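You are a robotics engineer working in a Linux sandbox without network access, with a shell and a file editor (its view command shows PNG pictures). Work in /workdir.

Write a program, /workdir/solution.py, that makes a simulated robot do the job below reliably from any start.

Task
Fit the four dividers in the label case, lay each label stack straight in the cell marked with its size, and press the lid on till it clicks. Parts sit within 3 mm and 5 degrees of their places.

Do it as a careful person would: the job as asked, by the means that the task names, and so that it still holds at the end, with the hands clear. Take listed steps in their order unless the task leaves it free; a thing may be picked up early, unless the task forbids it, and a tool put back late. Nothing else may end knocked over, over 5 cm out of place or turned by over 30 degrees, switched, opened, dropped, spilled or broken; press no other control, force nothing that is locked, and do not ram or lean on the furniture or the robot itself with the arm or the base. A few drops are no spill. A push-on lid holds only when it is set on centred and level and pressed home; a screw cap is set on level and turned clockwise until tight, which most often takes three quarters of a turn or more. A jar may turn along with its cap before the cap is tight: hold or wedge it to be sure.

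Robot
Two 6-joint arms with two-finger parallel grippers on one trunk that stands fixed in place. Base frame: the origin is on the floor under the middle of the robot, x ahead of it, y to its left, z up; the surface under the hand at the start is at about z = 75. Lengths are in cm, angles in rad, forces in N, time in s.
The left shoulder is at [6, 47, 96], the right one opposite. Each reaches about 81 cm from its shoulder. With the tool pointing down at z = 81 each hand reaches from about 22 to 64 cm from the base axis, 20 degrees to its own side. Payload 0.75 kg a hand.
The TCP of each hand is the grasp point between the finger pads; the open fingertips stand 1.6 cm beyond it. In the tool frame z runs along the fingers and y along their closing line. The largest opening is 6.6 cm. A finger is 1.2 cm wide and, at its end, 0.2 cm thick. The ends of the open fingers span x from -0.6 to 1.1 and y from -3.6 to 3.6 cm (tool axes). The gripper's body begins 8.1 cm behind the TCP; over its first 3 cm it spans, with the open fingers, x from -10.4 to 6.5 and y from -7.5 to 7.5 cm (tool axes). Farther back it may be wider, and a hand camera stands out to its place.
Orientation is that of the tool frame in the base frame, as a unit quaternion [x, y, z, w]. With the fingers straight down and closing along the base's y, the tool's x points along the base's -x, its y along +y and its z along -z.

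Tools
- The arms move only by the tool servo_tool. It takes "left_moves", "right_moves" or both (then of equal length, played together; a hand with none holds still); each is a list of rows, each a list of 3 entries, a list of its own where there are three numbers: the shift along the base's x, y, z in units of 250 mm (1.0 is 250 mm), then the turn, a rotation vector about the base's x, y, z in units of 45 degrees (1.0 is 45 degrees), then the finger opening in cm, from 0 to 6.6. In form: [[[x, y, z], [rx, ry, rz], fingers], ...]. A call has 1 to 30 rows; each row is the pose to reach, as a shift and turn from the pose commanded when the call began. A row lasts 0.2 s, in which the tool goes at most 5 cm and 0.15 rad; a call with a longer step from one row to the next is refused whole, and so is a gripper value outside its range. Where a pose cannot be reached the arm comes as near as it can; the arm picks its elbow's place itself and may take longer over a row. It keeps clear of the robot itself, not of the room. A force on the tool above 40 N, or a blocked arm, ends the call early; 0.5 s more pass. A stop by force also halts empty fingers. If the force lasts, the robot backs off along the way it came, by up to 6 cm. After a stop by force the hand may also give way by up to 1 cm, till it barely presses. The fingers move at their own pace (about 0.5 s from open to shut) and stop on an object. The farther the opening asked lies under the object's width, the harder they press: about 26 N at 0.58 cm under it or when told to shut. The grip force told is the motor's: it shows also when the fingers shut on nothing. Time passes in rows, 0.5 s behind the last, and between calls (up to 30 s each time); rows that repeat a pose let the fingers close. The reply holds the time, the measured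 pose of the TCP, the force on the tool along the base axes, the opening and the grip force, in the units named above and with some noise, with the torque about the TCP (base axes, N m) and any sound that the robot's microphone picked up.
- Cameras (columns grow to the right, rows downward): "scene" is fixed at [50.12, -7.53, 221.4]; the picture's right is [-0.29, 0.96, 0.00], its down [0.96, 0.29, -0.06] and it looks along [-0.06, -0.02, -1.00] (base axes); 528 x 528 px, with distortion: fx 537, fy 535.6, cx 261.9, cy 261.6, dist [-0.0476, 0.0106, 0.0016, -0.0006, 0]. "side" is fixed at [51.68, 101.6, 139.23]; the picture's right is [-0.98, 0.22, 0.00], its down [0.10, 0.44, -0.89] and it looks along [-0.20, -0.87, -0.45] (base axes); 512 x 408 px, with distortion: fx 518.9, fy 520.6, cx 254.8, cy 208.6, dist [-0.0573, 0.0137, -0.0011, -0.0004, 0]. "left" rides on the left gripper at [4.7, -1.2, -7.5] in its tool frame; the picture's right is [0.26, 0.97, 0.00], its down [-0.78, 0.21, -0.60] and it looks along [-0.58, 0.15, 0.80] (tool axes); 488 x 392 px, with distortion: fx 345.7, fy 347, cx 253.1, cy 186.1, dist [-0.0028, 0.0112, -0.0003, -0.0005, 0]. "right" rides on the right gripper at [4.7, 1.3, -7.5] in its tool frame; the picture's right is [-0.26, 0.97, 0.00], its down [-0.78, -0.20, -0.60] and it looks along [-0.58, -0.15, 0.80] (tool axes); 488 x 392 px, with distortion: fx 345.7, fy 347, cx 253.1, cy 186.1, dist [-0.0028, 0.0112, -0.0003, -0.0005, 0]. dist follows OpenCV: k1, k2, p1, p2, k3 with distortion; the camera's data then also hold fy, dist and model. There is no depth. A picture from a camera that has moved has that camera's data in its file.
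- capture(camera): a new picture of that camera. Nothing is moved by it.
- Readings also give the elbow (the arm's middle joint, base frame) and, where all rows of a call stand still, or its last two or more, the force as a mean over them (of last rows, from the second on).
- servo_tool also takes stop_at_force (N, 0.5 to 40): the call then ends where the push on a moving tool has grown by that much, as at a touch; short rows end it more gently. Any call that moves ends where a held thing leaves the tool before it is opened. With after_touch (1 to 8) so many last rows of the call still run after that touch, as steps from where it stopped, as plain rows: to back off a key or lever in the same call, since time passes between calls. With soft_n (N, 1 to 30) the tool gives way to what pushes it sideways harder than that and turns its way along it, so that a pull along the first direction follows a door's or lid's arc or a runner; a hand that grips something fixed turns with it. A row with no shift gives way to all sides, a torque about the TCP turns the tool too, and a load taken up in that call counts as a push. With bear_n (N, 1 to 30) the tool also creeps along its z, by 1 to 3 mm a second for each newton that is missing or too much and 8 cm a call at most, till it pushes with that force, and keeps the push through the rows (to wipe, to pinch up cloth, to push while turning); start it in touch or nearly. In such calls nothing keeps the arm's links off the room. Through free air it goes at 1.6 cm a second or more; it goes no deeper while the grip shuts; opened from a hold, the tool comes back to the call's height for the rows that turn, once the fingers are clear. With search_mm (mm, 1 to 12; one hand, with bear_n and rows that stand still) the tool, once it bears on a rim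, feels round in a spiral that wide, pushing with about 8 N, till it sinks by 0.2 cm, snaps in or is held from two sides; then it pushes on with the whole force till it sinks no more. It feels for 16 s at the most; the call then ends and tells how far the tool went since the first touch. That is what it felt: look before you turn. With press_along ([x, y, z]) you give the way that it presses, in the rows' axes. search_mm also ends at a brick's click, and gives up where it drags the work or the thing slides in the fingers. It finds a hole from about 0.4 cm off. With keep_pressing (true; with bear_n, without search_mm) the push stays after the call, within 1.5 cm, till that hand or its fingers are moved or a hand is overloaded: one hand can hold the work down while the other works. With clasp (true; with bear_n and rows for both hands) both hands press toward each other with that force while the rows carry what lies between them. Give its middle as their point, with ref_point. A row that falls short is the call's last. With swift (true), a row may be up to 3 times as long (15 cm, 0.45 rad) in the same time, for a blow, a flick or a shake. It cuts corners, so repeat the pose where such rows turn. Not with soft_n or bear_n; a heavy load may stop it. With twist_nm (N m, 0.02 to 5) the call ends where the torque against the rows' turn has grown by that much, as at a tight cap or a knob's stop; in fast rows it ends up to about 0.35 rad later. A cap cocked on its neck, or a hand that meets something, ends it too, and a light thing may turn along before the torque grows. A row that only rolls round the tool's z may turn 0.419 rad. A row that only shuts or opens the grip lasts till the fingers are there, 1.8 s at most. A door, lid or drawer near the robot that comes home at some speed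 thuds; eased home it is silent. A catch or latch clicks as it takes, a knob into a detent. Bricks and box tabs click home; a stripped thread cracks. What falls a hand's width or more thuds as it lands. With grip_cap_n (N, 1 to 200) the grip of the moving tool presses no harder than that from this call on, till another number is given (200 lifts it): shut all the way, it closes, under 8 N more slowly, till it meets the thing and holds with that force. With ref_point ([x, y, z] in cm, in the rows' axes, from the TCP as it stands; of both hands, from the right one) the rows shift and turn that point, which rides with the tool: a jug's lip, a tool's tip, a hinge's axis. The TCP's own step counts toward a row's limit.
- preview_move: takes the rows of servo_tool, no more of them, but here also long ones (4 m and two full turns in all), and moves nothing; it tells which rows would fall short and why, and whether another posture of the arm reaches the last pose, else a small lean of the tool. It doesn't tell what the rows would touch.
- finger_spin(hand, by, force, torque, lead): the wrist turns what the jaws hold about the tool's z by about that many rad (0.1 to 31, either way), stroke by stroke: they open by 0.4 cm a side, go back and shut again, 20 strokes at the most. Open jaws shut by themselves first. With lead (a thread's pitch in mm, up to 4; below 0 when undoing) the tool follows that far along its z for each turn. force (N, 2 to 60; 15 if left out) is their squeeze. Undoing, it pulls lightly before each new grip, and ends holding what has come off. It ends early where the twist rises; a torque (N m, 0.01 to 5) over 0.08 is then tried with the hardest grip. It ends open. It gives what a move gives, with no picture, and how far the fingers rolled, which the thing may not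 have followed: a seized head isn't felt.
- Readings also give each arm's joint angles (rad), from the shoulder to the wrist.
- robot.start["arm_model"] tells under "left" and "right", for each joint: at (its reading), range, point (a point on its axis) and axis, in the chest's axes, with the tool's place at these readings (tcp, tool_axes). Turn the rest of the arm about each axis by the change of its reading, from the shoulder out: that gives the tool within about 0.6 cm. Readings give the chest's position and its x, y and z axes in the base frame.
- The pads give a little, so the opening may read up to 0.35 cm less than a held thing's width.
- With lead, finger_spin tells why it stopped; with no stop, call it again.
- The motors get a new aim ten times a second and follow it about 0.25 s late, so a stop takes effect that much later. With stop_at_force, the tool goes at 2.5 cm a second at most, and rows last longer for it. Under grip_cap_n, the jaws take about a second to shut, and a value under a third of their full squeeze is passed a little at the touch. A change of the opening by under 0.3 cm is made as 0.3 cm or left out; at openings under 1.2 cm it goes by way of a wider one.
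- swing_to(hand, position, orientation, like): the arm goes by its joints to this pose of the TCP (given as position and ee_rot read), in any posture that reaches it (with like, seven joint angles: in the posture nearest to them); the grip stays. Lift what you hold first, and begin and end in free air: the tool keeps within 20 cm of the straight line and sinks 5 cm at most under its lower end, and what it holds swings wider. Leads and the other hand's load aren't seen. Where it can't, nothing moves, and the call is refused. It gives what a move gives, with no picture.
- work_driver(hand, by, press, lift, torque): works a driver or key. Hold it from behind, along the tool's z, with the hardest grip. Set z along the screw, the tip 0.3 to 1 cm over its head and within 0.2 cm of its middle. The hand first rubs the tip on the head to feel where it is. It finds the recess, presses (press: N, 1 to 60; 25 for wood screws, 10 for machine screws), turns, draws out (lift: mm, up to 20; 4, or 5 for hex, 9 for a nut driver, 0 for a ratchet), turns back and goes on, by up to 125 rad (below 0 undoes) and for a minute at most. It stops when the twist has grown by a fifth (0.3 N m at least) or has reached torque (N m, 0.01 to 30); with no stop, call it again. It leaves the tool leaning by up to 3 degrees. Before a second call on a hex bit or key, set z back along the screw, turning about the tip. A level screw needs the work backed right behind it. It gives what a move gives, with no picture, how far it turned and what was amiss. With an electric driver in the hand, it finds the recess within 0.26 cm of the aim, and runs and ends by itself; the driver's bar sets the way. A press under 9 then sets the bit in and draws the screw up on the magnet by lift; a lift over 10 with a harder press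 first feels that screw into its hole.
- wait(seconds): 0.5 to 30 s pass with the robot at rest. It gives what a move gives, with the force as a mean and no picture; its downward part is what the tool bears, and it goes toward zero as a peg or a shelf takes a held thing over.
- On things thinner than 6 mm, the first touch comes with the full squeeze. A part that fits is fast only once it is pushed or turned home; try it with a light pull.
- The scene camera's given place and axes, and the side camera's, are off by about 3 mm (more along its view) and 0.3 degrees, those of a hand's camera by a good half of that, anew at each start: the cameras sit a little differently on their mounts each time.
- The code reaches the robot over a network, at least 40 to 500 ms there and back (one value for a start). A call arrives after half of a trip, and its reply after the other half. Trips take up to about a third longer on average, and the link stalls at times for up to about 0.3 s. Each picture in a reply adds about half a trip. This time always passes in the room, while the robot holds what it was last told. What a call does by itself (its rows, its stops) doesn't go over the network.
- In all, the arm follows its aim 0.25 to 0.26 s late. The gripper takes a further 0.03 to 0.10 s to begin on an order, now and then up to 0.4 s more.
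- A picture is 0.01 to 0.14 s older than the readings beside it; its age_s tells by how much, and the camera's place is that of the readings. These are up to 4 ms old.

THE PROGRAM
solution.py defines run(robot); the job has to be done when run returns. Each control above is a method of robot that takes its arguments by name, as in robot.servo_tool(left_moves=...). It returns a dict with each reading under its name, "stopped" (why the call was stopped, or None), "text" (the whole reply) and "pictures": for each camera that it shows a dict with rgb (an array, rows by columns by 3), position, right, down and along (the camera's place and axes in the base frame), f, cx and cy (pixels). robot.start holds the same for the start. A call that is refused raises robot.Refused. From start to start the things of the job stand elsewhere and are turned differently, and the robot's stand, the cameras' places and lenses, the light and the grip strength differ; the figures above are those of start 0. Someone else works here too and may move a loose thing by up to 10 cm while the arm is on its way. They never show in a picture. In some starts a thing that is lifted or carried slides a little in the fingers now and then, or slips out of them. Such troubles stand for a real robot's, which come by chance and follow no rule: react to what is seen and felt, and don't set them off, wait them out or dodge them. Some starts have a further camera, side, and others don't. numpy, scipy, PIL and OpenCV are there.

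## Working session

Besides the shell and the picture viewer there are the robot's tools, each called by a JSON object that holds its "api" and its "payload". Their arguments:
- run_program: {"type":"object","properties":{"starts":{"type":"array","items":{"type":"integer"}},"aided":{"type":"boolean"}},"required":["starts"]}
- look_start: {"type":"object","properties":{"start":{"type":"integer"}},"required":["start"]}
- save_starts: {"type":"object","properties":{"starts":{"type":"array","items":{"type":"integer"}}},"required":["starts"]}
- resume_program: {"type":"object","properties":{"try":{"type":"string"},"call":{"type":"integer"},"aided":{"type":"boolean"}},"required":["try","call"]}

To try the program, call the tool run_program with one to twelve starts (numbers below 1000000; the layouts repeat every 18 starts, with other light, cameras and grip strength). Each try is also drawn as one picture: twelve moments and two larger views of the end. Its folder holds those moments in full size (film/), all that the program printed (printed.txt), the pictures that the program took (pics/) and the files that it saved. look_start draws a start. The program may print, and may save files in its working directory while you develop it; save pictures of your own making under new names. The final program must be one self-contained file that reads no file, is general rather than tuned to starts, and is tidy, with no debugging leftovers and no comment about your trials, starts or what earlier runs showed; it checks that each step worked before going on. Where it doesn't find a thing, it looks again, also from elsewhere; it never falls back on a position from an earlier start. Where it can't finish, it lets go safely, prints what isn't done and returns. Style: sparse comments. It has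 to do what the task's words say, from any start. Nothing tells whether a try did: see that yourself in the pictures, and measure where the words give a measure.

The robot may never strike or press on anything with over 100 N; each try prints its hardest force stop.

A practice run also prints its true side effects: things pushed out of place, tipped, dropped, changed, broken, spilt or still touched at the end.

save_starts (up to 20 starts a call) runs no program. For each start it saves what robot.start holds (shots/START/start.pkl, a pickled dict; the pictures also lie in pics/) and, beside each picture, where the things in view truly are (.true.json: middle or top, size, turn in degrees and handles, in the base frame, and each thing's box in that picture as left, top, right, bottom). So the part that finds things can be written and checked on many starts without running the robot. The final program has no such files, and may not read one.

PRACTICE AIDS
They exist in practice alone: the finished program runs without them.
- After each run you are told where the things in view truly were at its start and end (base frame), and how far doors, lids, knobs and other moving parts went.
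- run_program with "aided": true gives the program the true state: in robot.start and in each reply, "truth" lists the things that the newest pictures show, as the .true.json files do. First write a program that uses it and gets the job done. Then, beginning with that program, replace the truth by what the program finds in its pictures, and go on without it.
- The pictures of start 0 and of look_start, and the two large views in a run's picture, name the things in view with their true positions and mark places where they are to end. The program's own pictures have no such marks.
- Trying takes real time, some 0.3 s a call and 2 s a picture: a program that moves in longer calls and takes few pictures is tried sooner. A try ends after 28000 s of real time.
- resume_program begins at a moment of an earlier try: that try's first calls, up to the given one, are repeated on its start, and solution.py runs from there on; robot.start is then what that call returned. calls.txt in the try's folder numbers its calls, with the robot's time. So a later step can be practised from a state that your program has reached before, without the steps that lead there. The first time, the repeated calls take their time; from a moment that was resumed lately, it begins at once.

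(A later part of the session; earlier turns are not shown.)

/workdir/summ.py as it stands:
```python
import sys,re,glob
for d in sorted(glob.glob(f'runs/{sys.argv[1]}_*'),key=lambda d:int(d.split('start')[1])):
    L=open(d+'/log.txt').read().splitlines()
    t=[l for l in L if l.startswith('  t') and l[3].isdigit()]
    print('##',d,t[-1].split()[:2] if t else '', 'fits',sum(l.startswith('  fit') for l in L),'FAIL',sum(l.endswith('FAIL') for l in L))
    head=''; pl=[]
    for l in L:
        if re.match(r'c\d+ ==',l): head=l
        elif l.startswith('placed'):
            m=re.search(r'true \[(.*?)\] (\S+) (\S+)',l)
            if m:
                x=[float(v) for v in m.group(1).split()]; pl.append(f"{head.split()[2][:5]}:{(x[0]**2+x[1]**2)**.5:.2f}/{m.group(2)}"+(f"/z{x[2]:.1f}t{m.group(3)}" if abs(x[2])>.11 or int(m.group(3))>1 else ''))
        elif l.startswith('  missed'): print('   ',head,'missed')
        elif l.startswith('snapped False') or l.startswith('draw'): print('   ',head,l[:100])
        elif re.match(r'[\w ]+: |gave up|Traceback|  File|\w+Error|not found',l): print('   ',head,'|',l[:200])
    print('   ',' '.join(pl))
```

{"api": "run_program", "payload": {"starts": [3013,3014,3018,3019,3020,3021,3022,3023,3024,3025,3026,3027], "aided": true}}

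```text
start 3013: the program ran to its end; ended at 681 s after 469 calls; force stops 0; side effects: none; picture: runs/030_start3013/film.png
truly, at the start (base frame, cm): label case middle [50.5, -15.3, 76.5], turned -86.0 degrees; long divider middle [49.1, -30.8, 76.4], turned 1.0 degrees; short divider middle [49.2, -34.3, 76.4], turned 1.0 degrees; long divider middle [49.3, -37.8, 76.4], turned 1.0 degrees; short divider middle [49.3, -41.3, 76.4], turned 1.0 degrees; label stack middle [48.8, 1.3, 76.5], turned -86.0 degrees; label stack middle [42.7, 17.6, 76.5], turned -93.0 degrees; label stack middle [54.9, 9.7, 76.5], turned -92.0 degrees; label stack middle [42.7, 1.4, 76.5], turned -96.0 degrees; label stack middle [54.9, 17.8, 76.5], turned -83.0 degrees; label stack middle [54.9, 1.3, 76.5], turned -94.0 degrees; label stack middle [48.8, 17.6, 76.5], turned -83.0 degrees; label stack middle [42.7, 9.3, 76.5], turned -85.0 degrees; label stack middle [48.8, 9.5, 76.5], turned -90.0 degrees; case lid middle [49.6, -54.8, 77.0], turned -89.0 degrees; label stack tray middle [48.8, 9.5, 75.6], turned -90.0 degrees
truly, at the end (base frame, cm): label case middle [49.0, -15.6, 76.5], turned -88.0 degrees; long divider middle [51.6, -15.5, 76.4], turned -88.0 degrees; short divider middle [48.9, -12.5, 76.4], turned 2.0 degrees; long divider middle [46.5, -15.6, 76.4], turned -88.0 degrees; short divider middle [49.1, -18.6, 76.4], turned 2.0 degrees; label stack middle [53.9, -9.3, 76.5], turned -88.0 degrees; label stack middle [54.0, -15.3, 76.5], turned -88.0 degrees; label stack middle [54.4, -21.4, 76.5], turned -88.0 degrees; label stack middle [48.7, -9.5, 76.5], turned -88.0 degrees; label stack middle [49.0, -15.6, 76.5], turned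 -88.0 degrees; label stack middle [49.2, -21.6, 76.5], turned -88.0 degrees; label stack middle [43.6, -9.6, 76.5], turned -88.0 degrees; label stack middle [43.9, -15.7, 76.5], turned -88.0 degrees; label stack middle [44.2, -21.9, 76.5], turned -87.0 degrees; case lid middle [49.0, -15.6, 79.0], turned -88.0 degrees

start 3014: the program ran to its end; ended at 571 s after 430 calls; force stops 0; side effects: none; picture: runs/030_start3014/film.png
truly, at the start (base frame, cm): label case middle [42.8, -6.0, 76.5], turned -88.0 degrees; long divider middle [39.5, -21.7, 76.4], turned -3.0 degrees; short divider middle [39.4, -25.2, 76.4], turned -3.0 degrees; long divider middle [39.2, -28.7, 76.4], turned -3.0 degrees; short divider middle [39.0, -32.2, 76.4], turned -3.0 degrees; label stack middle [38.6, 10.7, 76.5], turned -88.0 degrees; label stack middle [33.2, 27.3, 76.5], turned -96.0 degrees; label stack middle [45.1, 18.8, 76.5], turned -94.0 degrees; label stack middle [32.5, 11.2, 76.5], turned -99.0 degrees; label stack middle [45.4, 26.9, 76.5], turned -86.0 degrees; label stack middle [44.7, 10.5, 76.5], turned -96.0 degrees; label stack middle [39.3, 27.1, 76.5], turned -86.0 degrees; label stack middle [32.9, 19.1, 76.5], turned -88.0 degrees; label stack middle [39.0, 19.0, 76.5], turned -93.0 degrees; case lid middle [38.4, -45.7, 77.0], turned -93.0 degrees; label stack tray middle [39.0, 19.0, 75.6], turned -93.0 degrees
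truly, at the end (base frame, cm): label case middle [41.5, -5.8, 76.5], turned -90.0 degrees; long divider middle [44.1, -5.8, 76.4], turned -90.0 degrees; short divider middle [41.5, -2.8, 76.4], turned 0.0 degrees; long divider middle [39.0, -5.8, 76.4], turned -90.0 degrees; short divider middle [41.5, -8.9, 76.4], turned 0.0 degrees; label stack middle [46.6, 0.3, 76.5], turned -90.0 degrees; label stack middle [46.6, -5.8, 76.5], turned -90.0 degrees; label stack middle [46.6, -11.9, 76.5], turned -90.0 degrees; label stack middle [41.4, 0.1, 76.5], turned -90.0 degrees; label stack middle [41.6, -5.8, 76.5], turned -90.0 degrees; label stack middle [41.5, -11.9, 76.5], turned -90.0 degrees; label stack middle [36.3, 0.3, 76.5], turned -90.0 degrees; label stack middle [36.3, -5.8, 76.5], turned -90.0 degrees; label stack middle [36.4, -12.0, 76.5], turned -90.0 degrees; case lid middle [41.5, -5.8, 79.0], turned -90.0 degrees; label stack tray middle [39.0, 18.9, 75.6], turned -93.0 degrees

start 3018: the program ran to its end; ended at 613 s after 455 calls; force stops 0; side effects: none; picture: runs/030_start3018/film.png
truly, at the start (base frame, cm): label case middle [41.6, -11.7, 76.5], turned -88.0 degrees; long divider middle [39.5, -27.2, 76.4], turned 1.0 degrees; short divider middle [39.6, -30.7, 76.4], turned 1.0 degrees; long divider middle [39.6, -34.2, 76.4], turned 1.0 degrees; short divider middle [39.6, -37.7, 76.4], turned 1.0 degrees; label stack middle [40.4, 4.9, 76.5], turned -85.0 degrees; label stack middle [34.1, 21.1, 76.5], turned -92.0 degrees; label stack middle [46.4, 13.4, 76.5], turned -91.0 degrees; label stack middle [34.3, 5.0, 76.5], turned -96.0 degrees; label stack middle [46.3, 21.5, 76.5], turned -82.0 degrees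; label stack middle [46.5, 5.0, 76.5], turned -93.0 degrees; label stack middle [40.2, 21.2, 76.5], turned -83.0 degrees; label stack middle [34.2, 12.9, 76.5], turned -85.0 degrees; label stack middle [40.3, 13.2, 76.5], turned -89.0 degrees; case lid middle [39.8, -51.3, 77.0], turned -89.0 degrees; label stack tray middle [40.3, 13.1, 75.6], turned -89.0 degrees
truly, at the end (base frame, cm): label case middle [40.5, -12.0, 76.5], turned -89.0 degrees; long divider middle [43.1, -12.0, 76.4], turned -89.0 degrees; short divider middle [40.5, -8.9, 76.4], turned 0.0 degrees; long divider middle [38.0, -12.0, 76.4], turned -89.0 degrees; short divider middle [40.5, -15.0, 76.4], turned 0.0 degrees; label stack middle [45.5, -5.7, 76.5], turned -89.0 degrees; label stack middle [45.6, -11.9, 76.5], turned -89.0 degrees; label stack middle [45.6, -17.9, 76.5], turned -90.0 degrees; label stack middle [40.3, -5.8, 76.5], turned -89.0 degrees; label stack middle [40.4, -12.0, 76.5], turned -89.0 degrees; label stack middle [40.6, -18.0, 76.5], turned -90.0 degrees; label stack middle [35.1, -5.7, 76.5], turned -89.0 degrees; label stack middle [35.5, -12.0, 76.5], turned -89.0 degrees; label stack middle [35.6, -18.0, 76.5], turned -89.0 degrees; case lid middle [40.5, -12.0, 79.0], turned -89.0 degrees

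start 3019: the program ran to its end; ended at 613 s after 437 calls; force stops 0; side effects: none; picture: runs/030_start3019/film.png
truly, at the start (base frame, cm): label case middle [37.9, -6.8, 76.5], turned -96.0 degrees; long divider middle [37.6, -23.1, 76.4], turned 2.0 degrees; short divider middle [37.7, -26.6, 76.4], turned 2.0 degrees; long divider middle [37.8, -30.1, 76.4], turned 2.0 degrees; short divider middle [37.9, -33.5, 76.4], turned 2.0 degrees; label stack middle [37.2, 11.7, 76.5], turned -85.0 degrees; label stack middle [30.9, 28.0, 76.5], turned -92.0 degrees; label stack middle [43.2, 20.2, 76.5], turned -91.0 degrees; label stack middle [31.1, 11.8, 76.5], turned -96.0 degrees; label stack middle [43.1, 28.3, 76.5], turned -82.0 degrees; label stack middle [43.3, 11.9, 76.5], turned -93.0 degrees; label stack middle [37.0, 28.1, 76.5], turned -83.0 degrees; label stack middle [31.0, 19.7, 76.5], turned -84.0 degrees; label stack middle [37.1, 20.0, 76.5], turned -89.0 degrees; case lid middle [38.4, -47.1, 77.0], turned -88.0 degrees; label stack tray middle [37.1, 20.0, 75.6], turned -89.0 degrees
truly, at the end (base frame, cm): label case middle [39.5, -6.5, 76.5], turned -98.0 degrees; long divider middle [42.0, -6.8, 76.4], turned -98.0 degrees; short divider middle [39.9, -3.5, 76.4], turned -8.0 degrees; long divider middle [37.0, -6.2, 76.4], turned -98.0 degrees; short divider middle [39.1, -9.6, 76.4], turned -8.0 degrees; label stack middle [45.3, -1.1, 76.5], turned -97.0 degrees; label stack middle [44.5, -7.1, 76.5], turned -98.0 degrees; label stack middle [43.8, -13.3, 76.5], turned -98.0 degrees; label stack middle [40.3, -0.4, 76.5], turned -97.0 degrees; label stack middle [39.6, -6.6, 76.5], turned -98.0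 degrees; label stack middle [38.8, -12.6, 76.5], turned -98.0 degrees; label stack middle [35.3, 0.2, 76.5], turned -97.0 degrees; label stack middle [34.5, -5.9, 76.5], turned -97.0 degrees; label stack middle [33.6, -11.8, 76.5], turned -98.0 degrees; case lid middle [39.5, -6.5, 79.0], turned -98.0 degrees; label stack tray middle [37.1, 20.0, 75.6], turned -89.0 degrees

start 3020: the program ran to its end; ended at 817 s after 539 calls; force stops 0; side effects: none; picture: runs/030_start3020/film.png
truly, at the start (base frame, cm): label case middle [52.0, -10.1, 76.5], turned -88.0 degrees; long divider middle [47.4, -27.3, 76.4], turned 5.0 degrees; short divider middle [47.7, -30.8, 76.4], turned 5.0 degrees; long divider middle [48.0, -34.3, 76.4], turned 5.0 degrees; short divider middle [48.3, -37.8, 76.4], turned 5.0 degrees; label stack middle [47.9, 6.3, 76.5], turned -89.0 degrees; label stack middle [42.9, 23.0, 76.5], turned -97.0 degrees; label stack middle [54.6, 14.3, 76.5], turned -95.0 degrees; label stack middle [41.8, 6.9, 76.5], turned -100.0 degrees; label stack middle [55.1, 22.4, 76.5], turned -87.0 degrees; label stack middle [54.0, 6.0, 76.5], turned -97.0 degrees; label stack middle [49.0, 22.6, 76.5], turned -87.0 degrees; label stack middle [42.4, 14.8, 76.5], turned -89.0 degrees; label stack middle [48.5, 14.6, 76.5], turned -94.0 degrees; case lid middle [49.5, -51.3, 77.0], turned -85.0 degrees; label stack tray middle [48.5, 14.5, 75.6], turned -94.0 degrees
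truly, at the end (base frame, cm): label case middle [47.8, -10.8, 76.5], turned -91.0 degrees; long divider middle [50.3, -10.8, 76.4], turned -91.0 degrees; short divider middle [47.9, -7.7, 76.4], turned -1.0 degrees; long divider middle [45.3, -10.7, 76.4], turned -91.0 degrees; short divider middle [47.7, -13.8, 76.4], turned -1.0 degrees; label stack middle [52.9, -4.8, 76.5], turned -91.0 degrees; label stack middle [52.9, -10.8, 76.5], turned -91.0 degrees; label stack middle [52.8, -16.9, 76.5], turned -92.0 degrees; label stack middle [47.9, -4.6, 76.5], turned -91.0 degrees; label stack middle [47.8, -10.6, 76.5], turned -91.0 degrees; label stack middle [47.8, -16.9, 76.5], turned -91.0 degrees; label stack middle [42.7, -4.5, 76.5], turned -91.0 degrees; label stack middle [42.8, -10.6, 76.5], turned -91.0 degrees; label stack middle [42.6, -16.8, 76.5], turned -90.0 degrees; case lid middle [47.8, -10.8, 79.0], turned -91.0 degrees

start 3021: the program ran to its end; ended at 550 s after 404 calls; force stops 0; side effects: none; picture: runs/030_start3021/film.png
truly, at the start (base frame, cm): label case middle [32.2, -1.0, 76.5], turned -91.0 degrees; long divider middle [35.4, -16.1, 76.4], turned 2.0 degrees; short divider middle [35.5, -19.6, 76.4], turned 2.0 degrees; long divider middle [35.6, -23.1, 76.4], turned 2.0 degrees; short divider middle [35.7, -26.6, 76.4], turned 2.0 degrees; label stack middle [33.7, 15.6, 76.5], turned -81.0 degrees; label stack middle [26.3, 31.4, 76.5], turned -88.0 degrees; label stack middle [39.1, 24.5, 76.5], turned -87.0 degrees; label stack middle [27.6, 15.3, 76.5], turned -92.0 degrees; label stack middle [38.5, 32.6, 76.5], turned -78.0 degrees; label stack middle [39.8, 16.2, 76.5], turned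 -89.0 degrees; label stack middle [32.4, 31.9, 76.5], turned -79.0 degrees; label stack middle [27.0, 23.2, 76.5], turned -81.0 degrees; label stack middle [33.1, 23.9, 76.5], turned -85.0 degrees; case lid middle [36.0, -40.2, 77.0], turned -88.0 degrees; pink rag middle [52.0, 0.7, 75.2], its own corners [[48.3, 5.8, 75.0], [47.9, -4.4, 75.1], [51.8, -6.4, 75.4], [58.6, 5.8, 75.4]], 75% lying open
truly, at the end (base frame, cm): label case middle [33.8, -0.7, 76.5], turned -93.0 degrees; long divider middle [36.4, -0.8, 76.4], turned -93.0 degrees; short divider middle [34.0, 2.4, 76.4], turned -3.0 degrees; long divider middle [31.3, -0.5, 76.4], turned -93.0 degrees; short divider middle [33.6, -3.7, 76.4], turned -3.0 degrees; label stack middle [39.3, 5.1, 76.5], turned -93.0 degrees; label stack middle [38.9, -1.0, 76.5], turned -93.0 degrees; label stack middle [38.7, -7.1, 76.5], turned -93.0 degrees; label stack middle [34.2, 5.4, 76.5], turned -93.0 degrees; label stack middle [33.9, -0.7, 76.5], turned -93.0 degrees; label stack middle [33.5, -6.8, 76.5], turned -93.0 degrees; label stack middle [29.1, 5.7, 76.5], turned -93.0 degrees; label stack middle [28.8, -0.4, 76.5], turned -93.0 degrees; label stack middle [28.6, -6.5, 76.5], turned -93.0 degrees; case lid middle [33.8, -0.7, 79.0], turned -93.0 degrees; label stack tray middle [33.1, 23.8, 75.6], turned -85.0 degrees

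start 3022: the program ran to its end; ended at 561 s after 389 calls; force stops 0; side effects: none; picture: runs/030_start3022/film.png
truly, at the start (base frame, cm): label case middle [53.3, -11.3, 76.5], turned -91.0 degrees; long divider middle [52.7, -26.2, 76.4], turned 0.0 degrees; short divider middle [52.7, -29.7, 76.4], turned 0.0 degrees; long divider middle [52.7, -33.2, 76.4], turned 0.0 degrees; short divider middle [52.7, -36.7, 76.4], turned 0.0 degrees; label stack middle [55.1, 6.1, 76.5], turned -90.0 degrees; label stack middle [50.4, 22.9, 76.5], turned -98.0 degrees; label stack middle [61.9, 14.0, 76.5], turned -96.0 degrees; label stack middle [49.0, 6.8, 76.5], turned -101.0 degrees; label stack middle [62.5, 22.0, 76.5], turned -88.0 degrees; label stack middle [61.2, 5.7, 76.5], turned -98.0 degrees; label stack middle [56.4, 22.4, 76.5], turned -88.0 degrees; label stack middle [49.7, 14.6, 76.5], turned -90.0 degrees; label stack middle [55.8, 14.3, 76.5], turned -95.0 degrees; case lid middle [52.7, -50.3, 77.0], turned -90.0 degrees; label stack tray middle [55.8, 14.3, 75.6], turned -95.0 degrees
truly, at the end (base frame, cm): label case middle [48.7, -11.4, 76.5], turned -95.0 degrees; long divider middle [51.3, -11.6, 76.4], turned -95.0 degrees; short divider middle [49.0, -8.3, 76.4], turned -5.0 degrees; long divider middle [46.2, -11.2, 76.4], turned -95.0 degrees; short divider middle [48.5, -14.4, 76.4], turned -5.0 degrees; label stack middle [54.2, -5.8, 76.5], turned -96.0 degrees; label stack middle [50.4, 22.9, 76.5], turned -98.0 degrees; label stack middle [61.9, 14.0, 76.5], turned -96.0 degrees; label stack middle [49.2, -5.3, 76.5], turned -95.0 degrees; label stack middle [62.5, 22.0, 76.5], turned -88.0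 degrees; label stack middle [61.2, 5.7, 76.5], turned -98.0 degrees; label stack middle [56.4, 22.4, 76.5], turned -88.0 degrees; label stack middle [43.6, -11.0, 76.5], turned -95.0 degrees; label stack middle [43.1, -17.0, 76.5], turned -94.0 degrees; case lid middle [52.7, -50.4, 77.0], turned -90.0 degrees

start 3023: the program ran to its end; ended at 714 s after 441 calls; force stops 0; side effects: none; picture: runs/030_start3023/film.png
truly, at the start (base frame, cm): label case middle [45.5, -21.4, 76.5], turned -93.0 degrees; long divider middle [46.3, -38.2, 76.4], turned -7.0 degrees; short divider middle [45.8, -41.7, 76.4], turned -7.0 degrees; long divider middle [45.4, -45.2, 76.4], turned -7.0 degrees; short divider middle [45.0, -48.6, 76.4], turned -7.0 degrees; label stack middle [44.0, -3.4, 76.5], turned -89.0 degrees; label stack middle [38.9, 13.2, 76.5], turned -97.0 degrees; label stack middle [50.6, 4.6, 76.5], turned -95.0 degrees; label stack middle [37.9, -2.9, 76.5], turned -100.0 degrees; label stack middle [51.1, 12.7, 76.5], turned -87.0 degrees; label stack middle [50.1, -3.7, 76.5], turned -97.0 degrees; label stack middle [45.0, 12.9, 76.5], turned -87.0 degrees; label stack middle [38.4, 5.0, 76.5], turned -89.0 degrees; label stack middle [44.5, 4.8, 76.5], turned -94.0 degrees; case lid middle [43.3, -62.1, 77.0], turned -97.0 degrees; label stack tray middle [44.5, 4.8, 75.6], turned -94.0 degrees
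truly, at the end (base frame, cm): label case middle [44.1, -20.9, 76.5], turned -96.0 degrees; long divider middle [46.6, -21.2, 76.4], turned -96.0 degrees; short divider middle [44.4, -17.9, 76.4], turned -6.0 degrees; long divider middle [41.5, -20.7, 76.4], turned -96.0 degrees; short divider middle [43.8, -24.0, 76.4], turned -6.0 degrees; label stack middle [49.8, -15.4, 76.5], turned -96.0 degrees; label stack middle [49.2, -21.4, 76.5], turned -96.0 degrees; label stack middle [48.6, -27.5, 76.5], turned -96.0 degrees; label stack middle [44.7, -14.9, 76.5], turned -96.0 degrees; label stack middle [44.3, -20.9, 76.5], turned -96.0 degrees; label stack middle [43.6, -27.0, 76.5], turned -96.0 degrees; label stack middle [39.8, -14.4, 76.5], turned -96.0 degrees; label stack middle [39.2, -20.4, 76.5], turned -96.0 degrees; label stack middle [38.5, -26.5, 76.5], turned -96.0 degrees; case lid middle [44.1, -20.9, 79.0], turned -96.0 degrees

start 3024: the program ran to its end; ended at 744 s after 499 calls; force stops 0; side effects: none; picture: runs/030_start3024/film.png
truly, at the start (base frame, cm): label case middle [46.7, -11.6, 76.5], turned -89.0 degrees; long divider middle [42.6, -27.8, 76.4], turned 2.0 degrees; short divider middle [42.7, -31.3, 76.4], turned 2.0 degrees; long divider middle [42.8, -34.8, 76.4], turned 2.0 degrees; short divider middle [42.9, -38.3, 76.4], turned 2.0 degrees; label stack middle [43.8, 6.3, 76.5], turned -86.0 degrees; label stack middle [37.7, 22.6, 76.5], turned -93.0 degrees; label stack middle [49.9, 14.7, 76.5], turned -92.0 degrees; label stack middle [37.7, 6.4, 76.5], turned -96.0 degrees; label stack middle [49.9, 22.8, 76.5], turned -83.0 degrees; label stack middle [49.9, 6.3, 76.5], turned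 -94.0 degrees; label stack middle [43.8, 22.6, 76.5], turned -83.0 degrees; label stack middle [37.7, 14.3, 76.5], turned -85.0 degrees; label stack middle [43.8, 14.5, 76.5], turned -90.0 degrees; case lid middle [43.4, -51.9, 77.0], turned -88.0 degrees; label stack tray middle [43.8, 14.5, 75.6], turned -90.0 degrees
truly, at the end (base frame, cm): label case middle [44.9, -11.4, 76.5], turned -91.0 degrees; long divider middle [47.5, -11.4, 76.4], turned -92.0 degrees; short divider middle [45.0, -8.3, 76.4], turned -1.0 degrees; long divider middle [42.4, -11.3, 76.4], turned -92.0 degrees; short divider middle [44.8, -14.4, 76.4], turned -1.0 degrees; label stack middle [50.1, -5.4, 76.5], turned -92.0 degrees; label stack middle [50.0, -11.4, 76.5], turned -91.0 degrees; label stack middle [49.8, -17.6, 76.5], turned -91.0 degrees; label stack middle [45.1, -5.3, 76.5], turned -92.0 degrees; label stack middle [44.8, -11.4, 76.5], turned -91.0 degrees; label stack middle [44.7, -17.5, 76.5], turned -91.0 degrees; label stack middle [40.0, -5.1, 76.5], turned -91.0 degrees; label stack middle [39.9, -11.3, 76.5], turned -91.0 degrees; label stack middle [39.6, -17.4, 76.5], turned -91.0 degrees; case lid middle [44.9, -11.4, 79.0], turned -91.0 degrees

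start 3025: the program ran to its end; ended at 678 s after 460 calls; force stops 0; side effects: none; picture: runs/030_start3025/film.png
truly, at the start (base frame, cm): label case middle [42.0, -5.1, 76.5], turned -89.0 degrees; long divider middle [40.5, -21.4, 76.4], turned -1.0 degrees; short divider middle [40.4, -24.9, 76.4], turned -1.0 degrees; long divider middle [40.4, -28.4, 76.4], turned -1.0 degrees; short divider middle [40.3, -31.9, 76.4], turned -1.0 degrees; label stack middle [37.9, 11.5, 76.5], turned -83.0 degrees; label stack middle [31.1, 27.5, 76.5], turned -90.0 degrees; label stack middle [43.6, 20.2, 76.5], turned -89.0 degrees; label stack middle [31.8, 11.4, 76.5], turned -94.0 degrees; label stack middle [43.3, 28.3, 76.5], turned -80.0 degrees; label stack middle [44.0, 11.9, 76.5], turned -91.0 degrees; label stack middle [37.2, 27.8, 76.5], turned -81.0 degrees; label stack middle [31.5, 19.3, 76.5], turned -82.0 degrees; label stack middle [37.6, 19.8, 76.5], turned -87.0 degrees; case lid middle [40.1, -45.5, 77.0], turned -91.0 degrees; label stack tray middle [37.6, 19.7, 75.6], turned -87.0 degrees
truly, at the end (base frame, cm): label case middle [41.2, -4.9, 76.5], turned -91.0 degrees; long divider middle [43.8, -4.9, 76.4], turned -91.0 degrees; short divider middle [41.3, -1.8, 76.4], turned -1.0 degrees; long divider middle [38.7, -4.8, 76.4], turned -91.0 degrees; short divider middle [41.1, -8.0, 76.4], turned -2.0 degrees; label stack middle [46.4, 1.1, 76.5], turned -91.0 degrees; label stack middle [46.3, -5.1, 76.5], turned -91.0 degrees; label stack middle [46.2, -11.1, 76.5], turned -92.0 degrees; label stack middle [41.4, 1.2, 76.5], turned -91.0 degrees; label stack middle [41.2, -4.9, 76.5], turned -91.0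 degrees; label stack middle [41.0, -11.0, 76.5], turned -92.0 degrees; label stack middle [36.2, 1.3, 76.5], turned -92.0 degrees; label stack middle [36.1, -4.8, 76.5], turned -91.0 degrees; label stack middle [36.0, -10.9, 76.5], turned -91.0 degrees; case lid middle [41.2, -4.9, 79.0], turned -91.0 degrees; label stack tray middle [37.5, 19.7, 75.6], turned -87.0 degrees

start 3026: the program ran to its end; ended at 625 s after 435 calls; force stops 0; side effects: none; picture: runs/030_start3026/film.png
truly, at the start (base frame, cm): label case middle [36.3, -11.4, 76.5], turned -91.0 degrees; long divider middle [33.3, -27.2, 76.4], turned 4.0 degrees; short divider middle [33.6, -30.7, 76.4], turned 4.0 degrees; long divider middle [33.9, -34.2, 76.4], turned 4.0 degrees; short divider middle [34.1, -37.7, 76.4], turned 4.0 degrees; label stack middle [34.9, 5.5, 76.5], turned -88.0 degrees; label stack middle [29.5, 22.0, 76.5], turned -95.0 degrees; label stack middle [41.4, 13.6, 76.5], turned -94.0 degrees; label stack middle [28.8, 5.9, 76.5], turned -99.0 degrees; label stack middle [41.7, 21.7, 76.5], turned -85.0 degrees; label stack middle [41.0, 5.3, 76.5], turned -96.0 degrees; label stack middle [35.6, 21.8, 76.5], turned -86.0 degrees; label stack middle [29.2, 13.8, 76.5], turned -88.0 degrees; label stack middle [35.3, 13.7, 76.5], turned -93.0 degrees; case lid middle [35.2, -51.3, 77.0], turned -86.0 degrees; label stack tray middle [35.3, 13.7, 75.6], turned -92.0 degrees
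truly, at the end (base frame, cm): label case middle [38.1, -11.4, 76.5], turned -92.0 degrees; long divider middle [40.6, -11.5, 76.4], turned -92.0 degrees; short divider middle [38.2, -8.3, 76.4], turned -2.0 degrees; long divider middle [35.5, -11.3, 76.4], turned -92.0 degrees; short divider middle [37.9, -14.4, 76.4], turned -2.0 degrees; label stack middle [43.4, -5.5, 76.5], turned -92.0 degrees; label stack middle [43.1, -11.6, 76.5], turned -92.0 degrees; label stack middle [42.9, -17.7, 76.5], turned -92.0 degrees; label stack middle [38.3, -5.3, 76.5], turned -92.0 degrees; label stack middle [38.0, -11.4, 76.5], turned -92.0 degrees; label stack middle [37.9, -17.4, 76.5], turned -92.0 degrees; label stack middle [33.3, -5.1, 76.5], turned -92.0 degrees; label stack middle [32.9, -11.2, 76.5], turned -92.0 degrees; label stack middle [32.6, -17.4, 76.5], turned -93.0 degrees; case lid middle [38.1, -11.4, 79.0], turned -92.0 degrees; label stack tray middle [35.3, 13.7, 75.6], turned -92.0 degrees

start 3027: the program ran to its end; ended at 714 s after 464 calls; force stops 0; side effects: none; picture: runs/030_start3027/film.png
truly, at the start (base frame, cm): label case middle [43.6, -15.8, 76.5], turned -96.0 degrees; long divider middle [43.8, -32.0, 76.4], turned 0.0 degrees; short divider middle [43.8, -35.5, 76.4], turned 0.0 degrees; long divider middle [43.8, -39.0, 76.4], turned 0.0 degrees; short divider middle [43.8, -42.5, 76.4], turned 0.0 degrees; label stack middle [42.9, 1.3, 76.5], turned -83.0 degrees; label stack middle [36.0, 17.3, 76.5], turned -90.0 degrees; label stack middle [48.6, 10.0, 76.5], turned -89.0 degrees; label stack middle [36.8, 1.2, 76.5], turned -94.0 degrees; label stack middle [48.2, 18.1, 76.5], turned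 -80.0 degrees; label stack middle [49.0, 1.7, 76.5], turned -91.0 degrees; label stack middle [42.1, 17.6, 76.5], turned -81.0 degrees; label stack middle [36.4, 9.1, 76.5], turned -82.0 degrees; label stack middle [42.5, 9.6, 76.5], turned -87.0 degrees; case lid middle [43.8, -56.1, 77.0], turned -90.0 degrees; label stack tray middle [42.5, 9.5, 75.6], turned -87.0 degrees
truly, at the end (base frame, cm): label case middle [39.8, -16.8, 76.5], turned -99.0 degrees; long divider middle [42.3, -17.2, 76.4], turned -99.0 degrees; short divider middle [40.3, -13.8, 76.4], turned -9.0 degrees; long divider middle [37.3, -16.4, 76.4], turned -99.0 degrees; short divider middle [39.3, -19.8, 76.4], turned -9.0 degrees; label stack middle [45.7, -11.6, 76.5], turned -99.0 degrees; label stack middle [44.7, -17.5, 76.5], turned -99.0 degrees; label stack middle [43.8, -23.6, 76.5], turned -99.0 degrees; label stack middle [40.7, -10.8, 76.5], turned -99.0 degrees; label stack middle [39.8, -16.8, 76.5], turned -99.0 degrees; label stack middle [38.8, -22.8, 76.5], turned -99.0 degrees; label stack middle [35.7, -10.0, 76.5], turned -99.0 degrees; label stack middle [34.8, -16.1, 76.5], turned -99.0 degrees; label stack middle [33.9, -22.0, 76.5], turned -98.0 degrees; case lid middle [39.8, -16.8, 79.0], turned -99.0 degrees
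```

```bash
cd /workdir && export OMP_NUM_THREADS=1 && python summ.py 030 2>&1 | cut -c1-230; python t52.py 030 | sed 's/np.float64//g; s/[()]//g' | cut -c1-110
```

```text
## runs/030_start3013 ['t681', 'c468'] fits 160 FAIL 4
    XL:0.08/0 S:0.06/0 5XL:0.12/-1 6XL:0.15/1 XXXL:0.01/0 L:0.15/0 M:0.10/1 4XL:0.19/1 XXL:0.14/0 lid:0.00/0
## runs/030_start3014 ['t571', 'c429'] fits 137 FAIL 3
    XL:0.14/0 S:0.14/0 5XL:0.00/0 6XL:0.00/0 XXXL:0.00/0 L:0.10/0 M:0.10/0 4XL:0.14/0 XXL:0.14/0 lid:0.00/0
## runs/030_start3018 ['t613', 'c454'] fits 142 FAIL 2
    XL:0.01/0 S:0.09/-1 5XL:0.01/-1 6XL:0.14/1 XXXL:0.10/0 L:0.21/-1 M:0.09/0 4XL:0.21/0 XXL:0.14/0 lid:0.00/0
## runs/030_start3019 ['t613', 'c436'] fits 154 FAIL 4
    XL:0.06/1 S:0.10/1 5XL:0.12/1 6XL:0.10/0 XXXL:0.08/0 L:0.05/0 M:0.18/0 4XL:0.04/0 XXL:0.10/0 lid:0.00/0
## runs/030_start3020 ['t816', 'c538'] fits 176 FAIL 3
    c15 == long divider 0 draw -2.5
    c15 == long divider 0 missed
    c70 == long divider 0 | long divider: it does not meet the wall
    XL:0.10/-1 S:0.14/-1 5XL:0.10/-1 6XL:0.01/1 XXXL:0.11/0 L:0.09/-1 M:0.01/0 4XL:0.11/0 XXL:0.10/0 lid:0.00/0
## runs/030_start3021 ['t550', 'c403'] fits 144 FAIL 10
    c203 == S 0 | S: the S is not where it was
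    XL:0.09/1 S:0.09/0 5XL:0.17/0 6XL:0.03/0 XXXL:0.02/0 L:0.05/0 M:0.10/0 4XL:0.05/0 XXL:0.10/0 lid:0.00/0
## runs/030_start3022 ['t561', 'c388'] fits 115 FAIL 6
    c15 == long divider 0 draw -3.0
    c216 == S 0 | S: it lies askew
    c359 == XXXL 0 | XXXL: it is out of reach
    c359 == XXXL 1 | XXXL: it is out of reach
    c362 == XXXL 2 | XXXL: it is out of reach
    c365 == XXXL 3 | XXXL: it is out of reach
    c380 == XXXL 4 | XXXL: it is out of reach
    c383 == XXXL 5 | XXXL: it is out of reach
    c383 == XXXL 5 | gave up on the XXXL; not done: L, M, XXXL, XXL, 4XL, lid
    XL:0.07/0 S:0.21/-1 S:0.13/0 5XL:0.05/0 6XL:0.03/1
## runs/030_start3023 ['t713', 'c440'] fits 139 FAIL 3
    c60 == long divider 0 missed
    XL:0.05/0 S:0.17/0 5XL:0.09/0 6XL:0.07/0 XXXL:0.05/0 L:0.10/0 M:0.09/0 4XL:0.11/0 XXL:0.10/0 lid:0.00/0
## runs/030_start3024 ['t744', 'c498'] fits 157 FAIL 9
    c143 == short divider 0 missed
    c423 == XXL 0 | XXL: the XXL is not where it was
    XL:0.09/0 S:0.11/0 5XL:0.10/0 6XL:0.09/0 XXXL:0.09/0 L:0.01/0 M:0.10/0 4XL:0.19/-1 XXL:0.00/0 lid:0.00/0
## runs/030_start3025 ['t678', 'c459'] fits 173 FAIL 7
    c211 == S 0 | S: the S is not where it was
    c341 == M 0 | M: it lies askew
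    XL:0.09/0 S:0.01/0 5XL:0.01/0 6XL:0.01/0 XXXL:0.09/-1 L:0.09/-1 M:0.20/1 M:0.11/0 4XL:0.01/-1 XXL:0.00/0 lid:0.00/0
## runs/030_start3026 ['t625', 'c434'] fits 152 FAIL 6
    c284 == L 0 | L: the L is not where it was
    XL:0.09/-1 S:0.02/0 5XL:0.10/0 6XL:0.21/-1 XXXL:0.10/0 L:0.04/-1 M:0.10/0 4XL:0.09/0 XXL:0.10/0 lid:0.00/0
## runs/030_start3027 ['t714', 'c463'] fits 188 FAIL 6
    XL:0.16/0 S:0.16/0 5XL:0.10/0 6XL:0.10/1 XXXL:0.05/0 L:0.03/0 M:0.17/0 4XL:0.03/0 XXL:0.00/0 lid:0.00/0
030_start3013 [5.4, 452, '25/26', 2, 5.5, 8, '9/10', 1, 5.5, 454, '0/6', 2, 5.5, 465, '4/5', 1, 5.7, 1, '0/15'
030_start3014 [4.4, 413, '25/26', 2, 4.5, 415, '2/7', 2, 4.6, 9, '2/8', 1, 4.8, 426, '4/5', 1, 5.0, 427, '4/30
030_start3018 [3.7, 436, '25/26', 2, 4.1, 438, '0/7', 2, 4.8, 9, '0/6', 1, 5.1, 8, '10/11', 1, 5.9, 440, '0/1'
030_start3019 [3.7, 420, '0/7', 2, 3.8, 418, '24/26', 2, 3.9, 434, '4/30', 1, 4.9, 433, '4/5', 1, 5.2, 422, '0
030_start3020 [5.0, 520, '25/26', 2, 5.0, 536, '4/30', 1, 5.3, 522, '0/6', 2, 5.4, 9, '2/6', 1, 5.6, 535, '4/5
030_start3021 [3.6, 383, '25/26', 2, 3.7, 401, '6/30', 1, 4.1, 385, '0/8', 2, 4.7, 400, '4/5', 1, 4.9, 9, '0/9
030_start3022 [6.1, 9, '0/5', 1, 6.3, 8, '9/10', 1, 9.2, 12, '4/30', 1, 11.0, 5, '26/27', 1, 14.8, 1, '2/17', 
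030_start3023 [5.4, 422, '25/26', 2, 5.5, 8, '8/9', 1, 5.5, 424, '0/6', 2, 6.1, 9, '0/5', 1, 7.4, 437, '4/5', 
030_start3024 [4.9, 8, '9/10', 1, 4.9, 9, '0/6', 1, 5.0, 478, '25/26', 2, 5.2, 480, '0/6', 2, 5.5, 496, '4/30'
030_start3025 [4.7, 457, '4/30', 1, 5.0, 441, '25/26', 2, 5.1, 456, '4/5', 1, 5.4, 9, '0/8', 1, 5.4, 443, '2/7
030_start3026 [5.2, 416, '2/7', 2, 5.3, 414, '24/26', 2, 5.3, 431, '4/5', 1, 5.4, 9, '2/8', 1, 5.6, 8, '8/9', 
030_start3027 [3.9, 446, '0/7', 2, 4.0, 444, '25/26', 2, 5.2, 9, '0/6', 1, 5.3, 460, '4/5', 1, 5.6, 8, '8/9', 
```

```bash
cd /workdir && ls && wc -l src/*.py && tail -60 runs/030_start3022/log.txt
```

```text
__pycache__
build.py
dev.py
devtools.py
dry.py
e1.py
e2.py
e3.py
e4.py
e5.py
e6.py
ed.py
ent.py
exp.py
exp1.py
exp_div.py
exp_full.py
exp_ov.py
exp_pv.py
fake.py
final.py
hist.py
kin.py
m1.png
mont.py
o.txt
o1.txt
o2.txt
pert.py
pics
plot.py
replay.py
runs
sc.py
sheet.py
shots
slip.py
solution.py
src
src_027
src_028
src_029
src_ctx3
src_ctx4
src_ctx5
src_ctx6
src_ctx8
src_ctx9
start0
summ.py
t1.pkl
t1.py
t10.py
t11.py
t12.py
t13.pkl
t13.py
t14.py
t15.py
t16.py
t17.pkl
t17.py
t18.py
t19.py
t2.py
t20.py
t21.pkl
t21.py
t22.py
t23.pkl
t23.py
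t24.py
t25.pkl
t25.py
t26.py
t27.pkl
t27.py
t28.py
t29.py
t29_a.txt
t3.py
t30.py
t31.py
t32.pkl
t32.py
t33.pkl
t33.py
t33.txt
t34.py
t35.py
t36.py
t37.py
t38.py
t39.py
t4.pkl
t4.py
t40.py
t41.py
t42.py
t43.py
t44.py
t45.pkl
t45.py
t46.py
t47.py
t48.py
t49.py
t5.py
t50.py
t51.py
t52.py
t6.py
t7.py
t8.py
t9.py
v_glare.png
v_st.png
vis.py
viz
wrapper.py
  230 src/a_base.py
  162 src/b_see.py
  360 src/c_world.py
  282 src/d_job.py
  424 src/e_steps.py
 1458 total
XXXL 1.82 [61.5  5. ] -12.0
XXL 1.62 [63.  21.5] 0.0
4XL 1.64 [56.75 21.75] 6.0
XXXL: it is out of reach
  (trouble at call 362 )
c362 == XXXL 2
  t513 c363 l n1 [ 3.1 22.1 99.5] err [-0.4 -1.4 -2.1] [ 0.2 -0.1  0.1] F [ 0. -1.  3.] g 4.04  
  t513 c364 r n1 [  3.3 -22.2  99.4] err [ 1.   0.3 -3.7] [-1.  -0.1  0.4] F [ 1. -0.  2.] g 6.6  
case 0.73 [ 48.75 -11.75] -6.0
L 1.78 [62.25 13.25] -6.0
M 1.6 [50.75 22.25] -6.0
XXXL 1.82 [61.5  5. ] -12.0
XXL 1.62 [62.75 21.5 ] 0.0
4XL 1.62 [56.75 21.75] 6.0
XXXL: it is out of reach
  (trouble at call 365 )
c365 == XXXL 3
  t516 c366 l n1 [ 3.1 22.3 99.8] err [-0.4  1.   0.7] [-0.1  0.   0. ] F [-0. -4.  0.] g 4.04  
  t516 c367 r n1 [  3.1 -22.3  99.9] err [-0.7 -0.5  1. ] [ 0.4  0.1 -0.1] F [0. 3. 0.] g 6.6  
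  t524 c369 l n32 [ 48.4  24.8 103.5] err [ 1.  -2.1 -8.8] [1.3 1.3 0.5] F [-5.  4. -2.] g 4.04  
case 0.17 [35.5 -3. ] -30.0
M 1.73 [51.   22.75] -12.0
XXL 0.36 [66.   28.25] -30.0
  t532 c372 l n32 [  3.1  22.4 100.6] err [-0.8  1.7  8.1] [ 2.   0.7 -0.1] F [ 1. -4.  1.] g 4.04  
  t533 c373 r n1 [  3.2 -22.2  99.5] err [ 0.2  0.4 -2.6] [-0.4 -0.2 -0.2] F [ 1. -1. -0.] g 6.6  
  t542 c375 l n35 [ 54.   29.9 101.7] err [  0.5  -1.1 -10. ] [1.5 1.5 0.8] F [-8.  3. -4.] g 4.04  
case 0.39 [ 49.75 -12.75] -3.0
XXXL 0.96 [61.5   5.25] -24.0
  t551 c378 l n35 [  3.2  22.3 100.7] err [0.4 1.  9.3] [ 1.8  1.  -0. ] F [ 0. -4.  1.] g 4.04  
  t552 c379 r n1 [  3.3 -22.3 100. ] err [ 1.  -0.3  2.1] [ 0.4 -0.1 -0.2] F [-0.  3. -1.] g 6.6  
case 0.73 [ 48.75 -11.75] -6.0
L 1.76 [62.25 13.25] -6.0
4XL 1.64 [56.75 21.75] 6.0
XXXL: it is out of reach
  (trouble at call 380 )
c380 == XXXL 4
  t554 c381 l n1 [ 3.2 22.3 99.8] err [-0.1  1.   0.8] [ 0.2  0.2 -0.2] F [ 0. -4.  1.] g 4.04  
  t554 c382 r n1 [  3.1 -22.2  99.5] err [-0.4  0.  -2.6] [-0.7  0.2  0.2] F [0. 0. 1.] g 6.6  
case 0.73 [ 48.75 -11.75] -6.0
L 1.77 [62.25 13.25] -6.0
M 1.59 [50.75 22.25] -6.0
XXXL 1.81 [61.5  5. ] -12.0
XXL 0.65 [63.  21.5] 6.0
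4XL 1.63 [56.75 21.75] 6.0
XXXL: it is out of reach
  (trouble at call 383 )
c383 == XXXL 5
  t557 c384 l n1 [ 3.2 22.3 99.4] err [-0.1  0.1 -3.1] [ 0.3 -0.3 -0.2] F [0. 0. 2.] g 4.04  
  t558 c385 r n1 [  3.1 -22.3 100. ] err [-0.3 -0.4  2. ] [ 0.5  0.1 -0.1] F [-0.  3.  0.] g 6.6  
case 0.73 [ 48.75 -11.75] -6.0
L 1.78 [62.25 13.25] -6.0
M 1.59 [50.75 22.25] -6.0
XXXL 1.81 [61.5  5. ] -12.0
XXL 1.62 [62.75 21.25] 6.0
4XL 1.64 [56.75 21.75] 6.0
XXXL: it is out of reach
  (trouble at call 386 )
gave up on the XXXL; not done: L, M, XXXL, XXL, 4XL, lid
  t560 c387 l n1 [ 3.2 22.3 99.9] err [0.5 0.5 1.5] [-0.4  0.1  0.3] F [-0. -1. -1.] g 4.04  
  t561 c388 r n1 [  3.2 -22.2  99.6] err [-0.1  0.7 -1. ] [-0.3 -0.  -0.2] F [ 0. -4. -2.] g 6.6  
```

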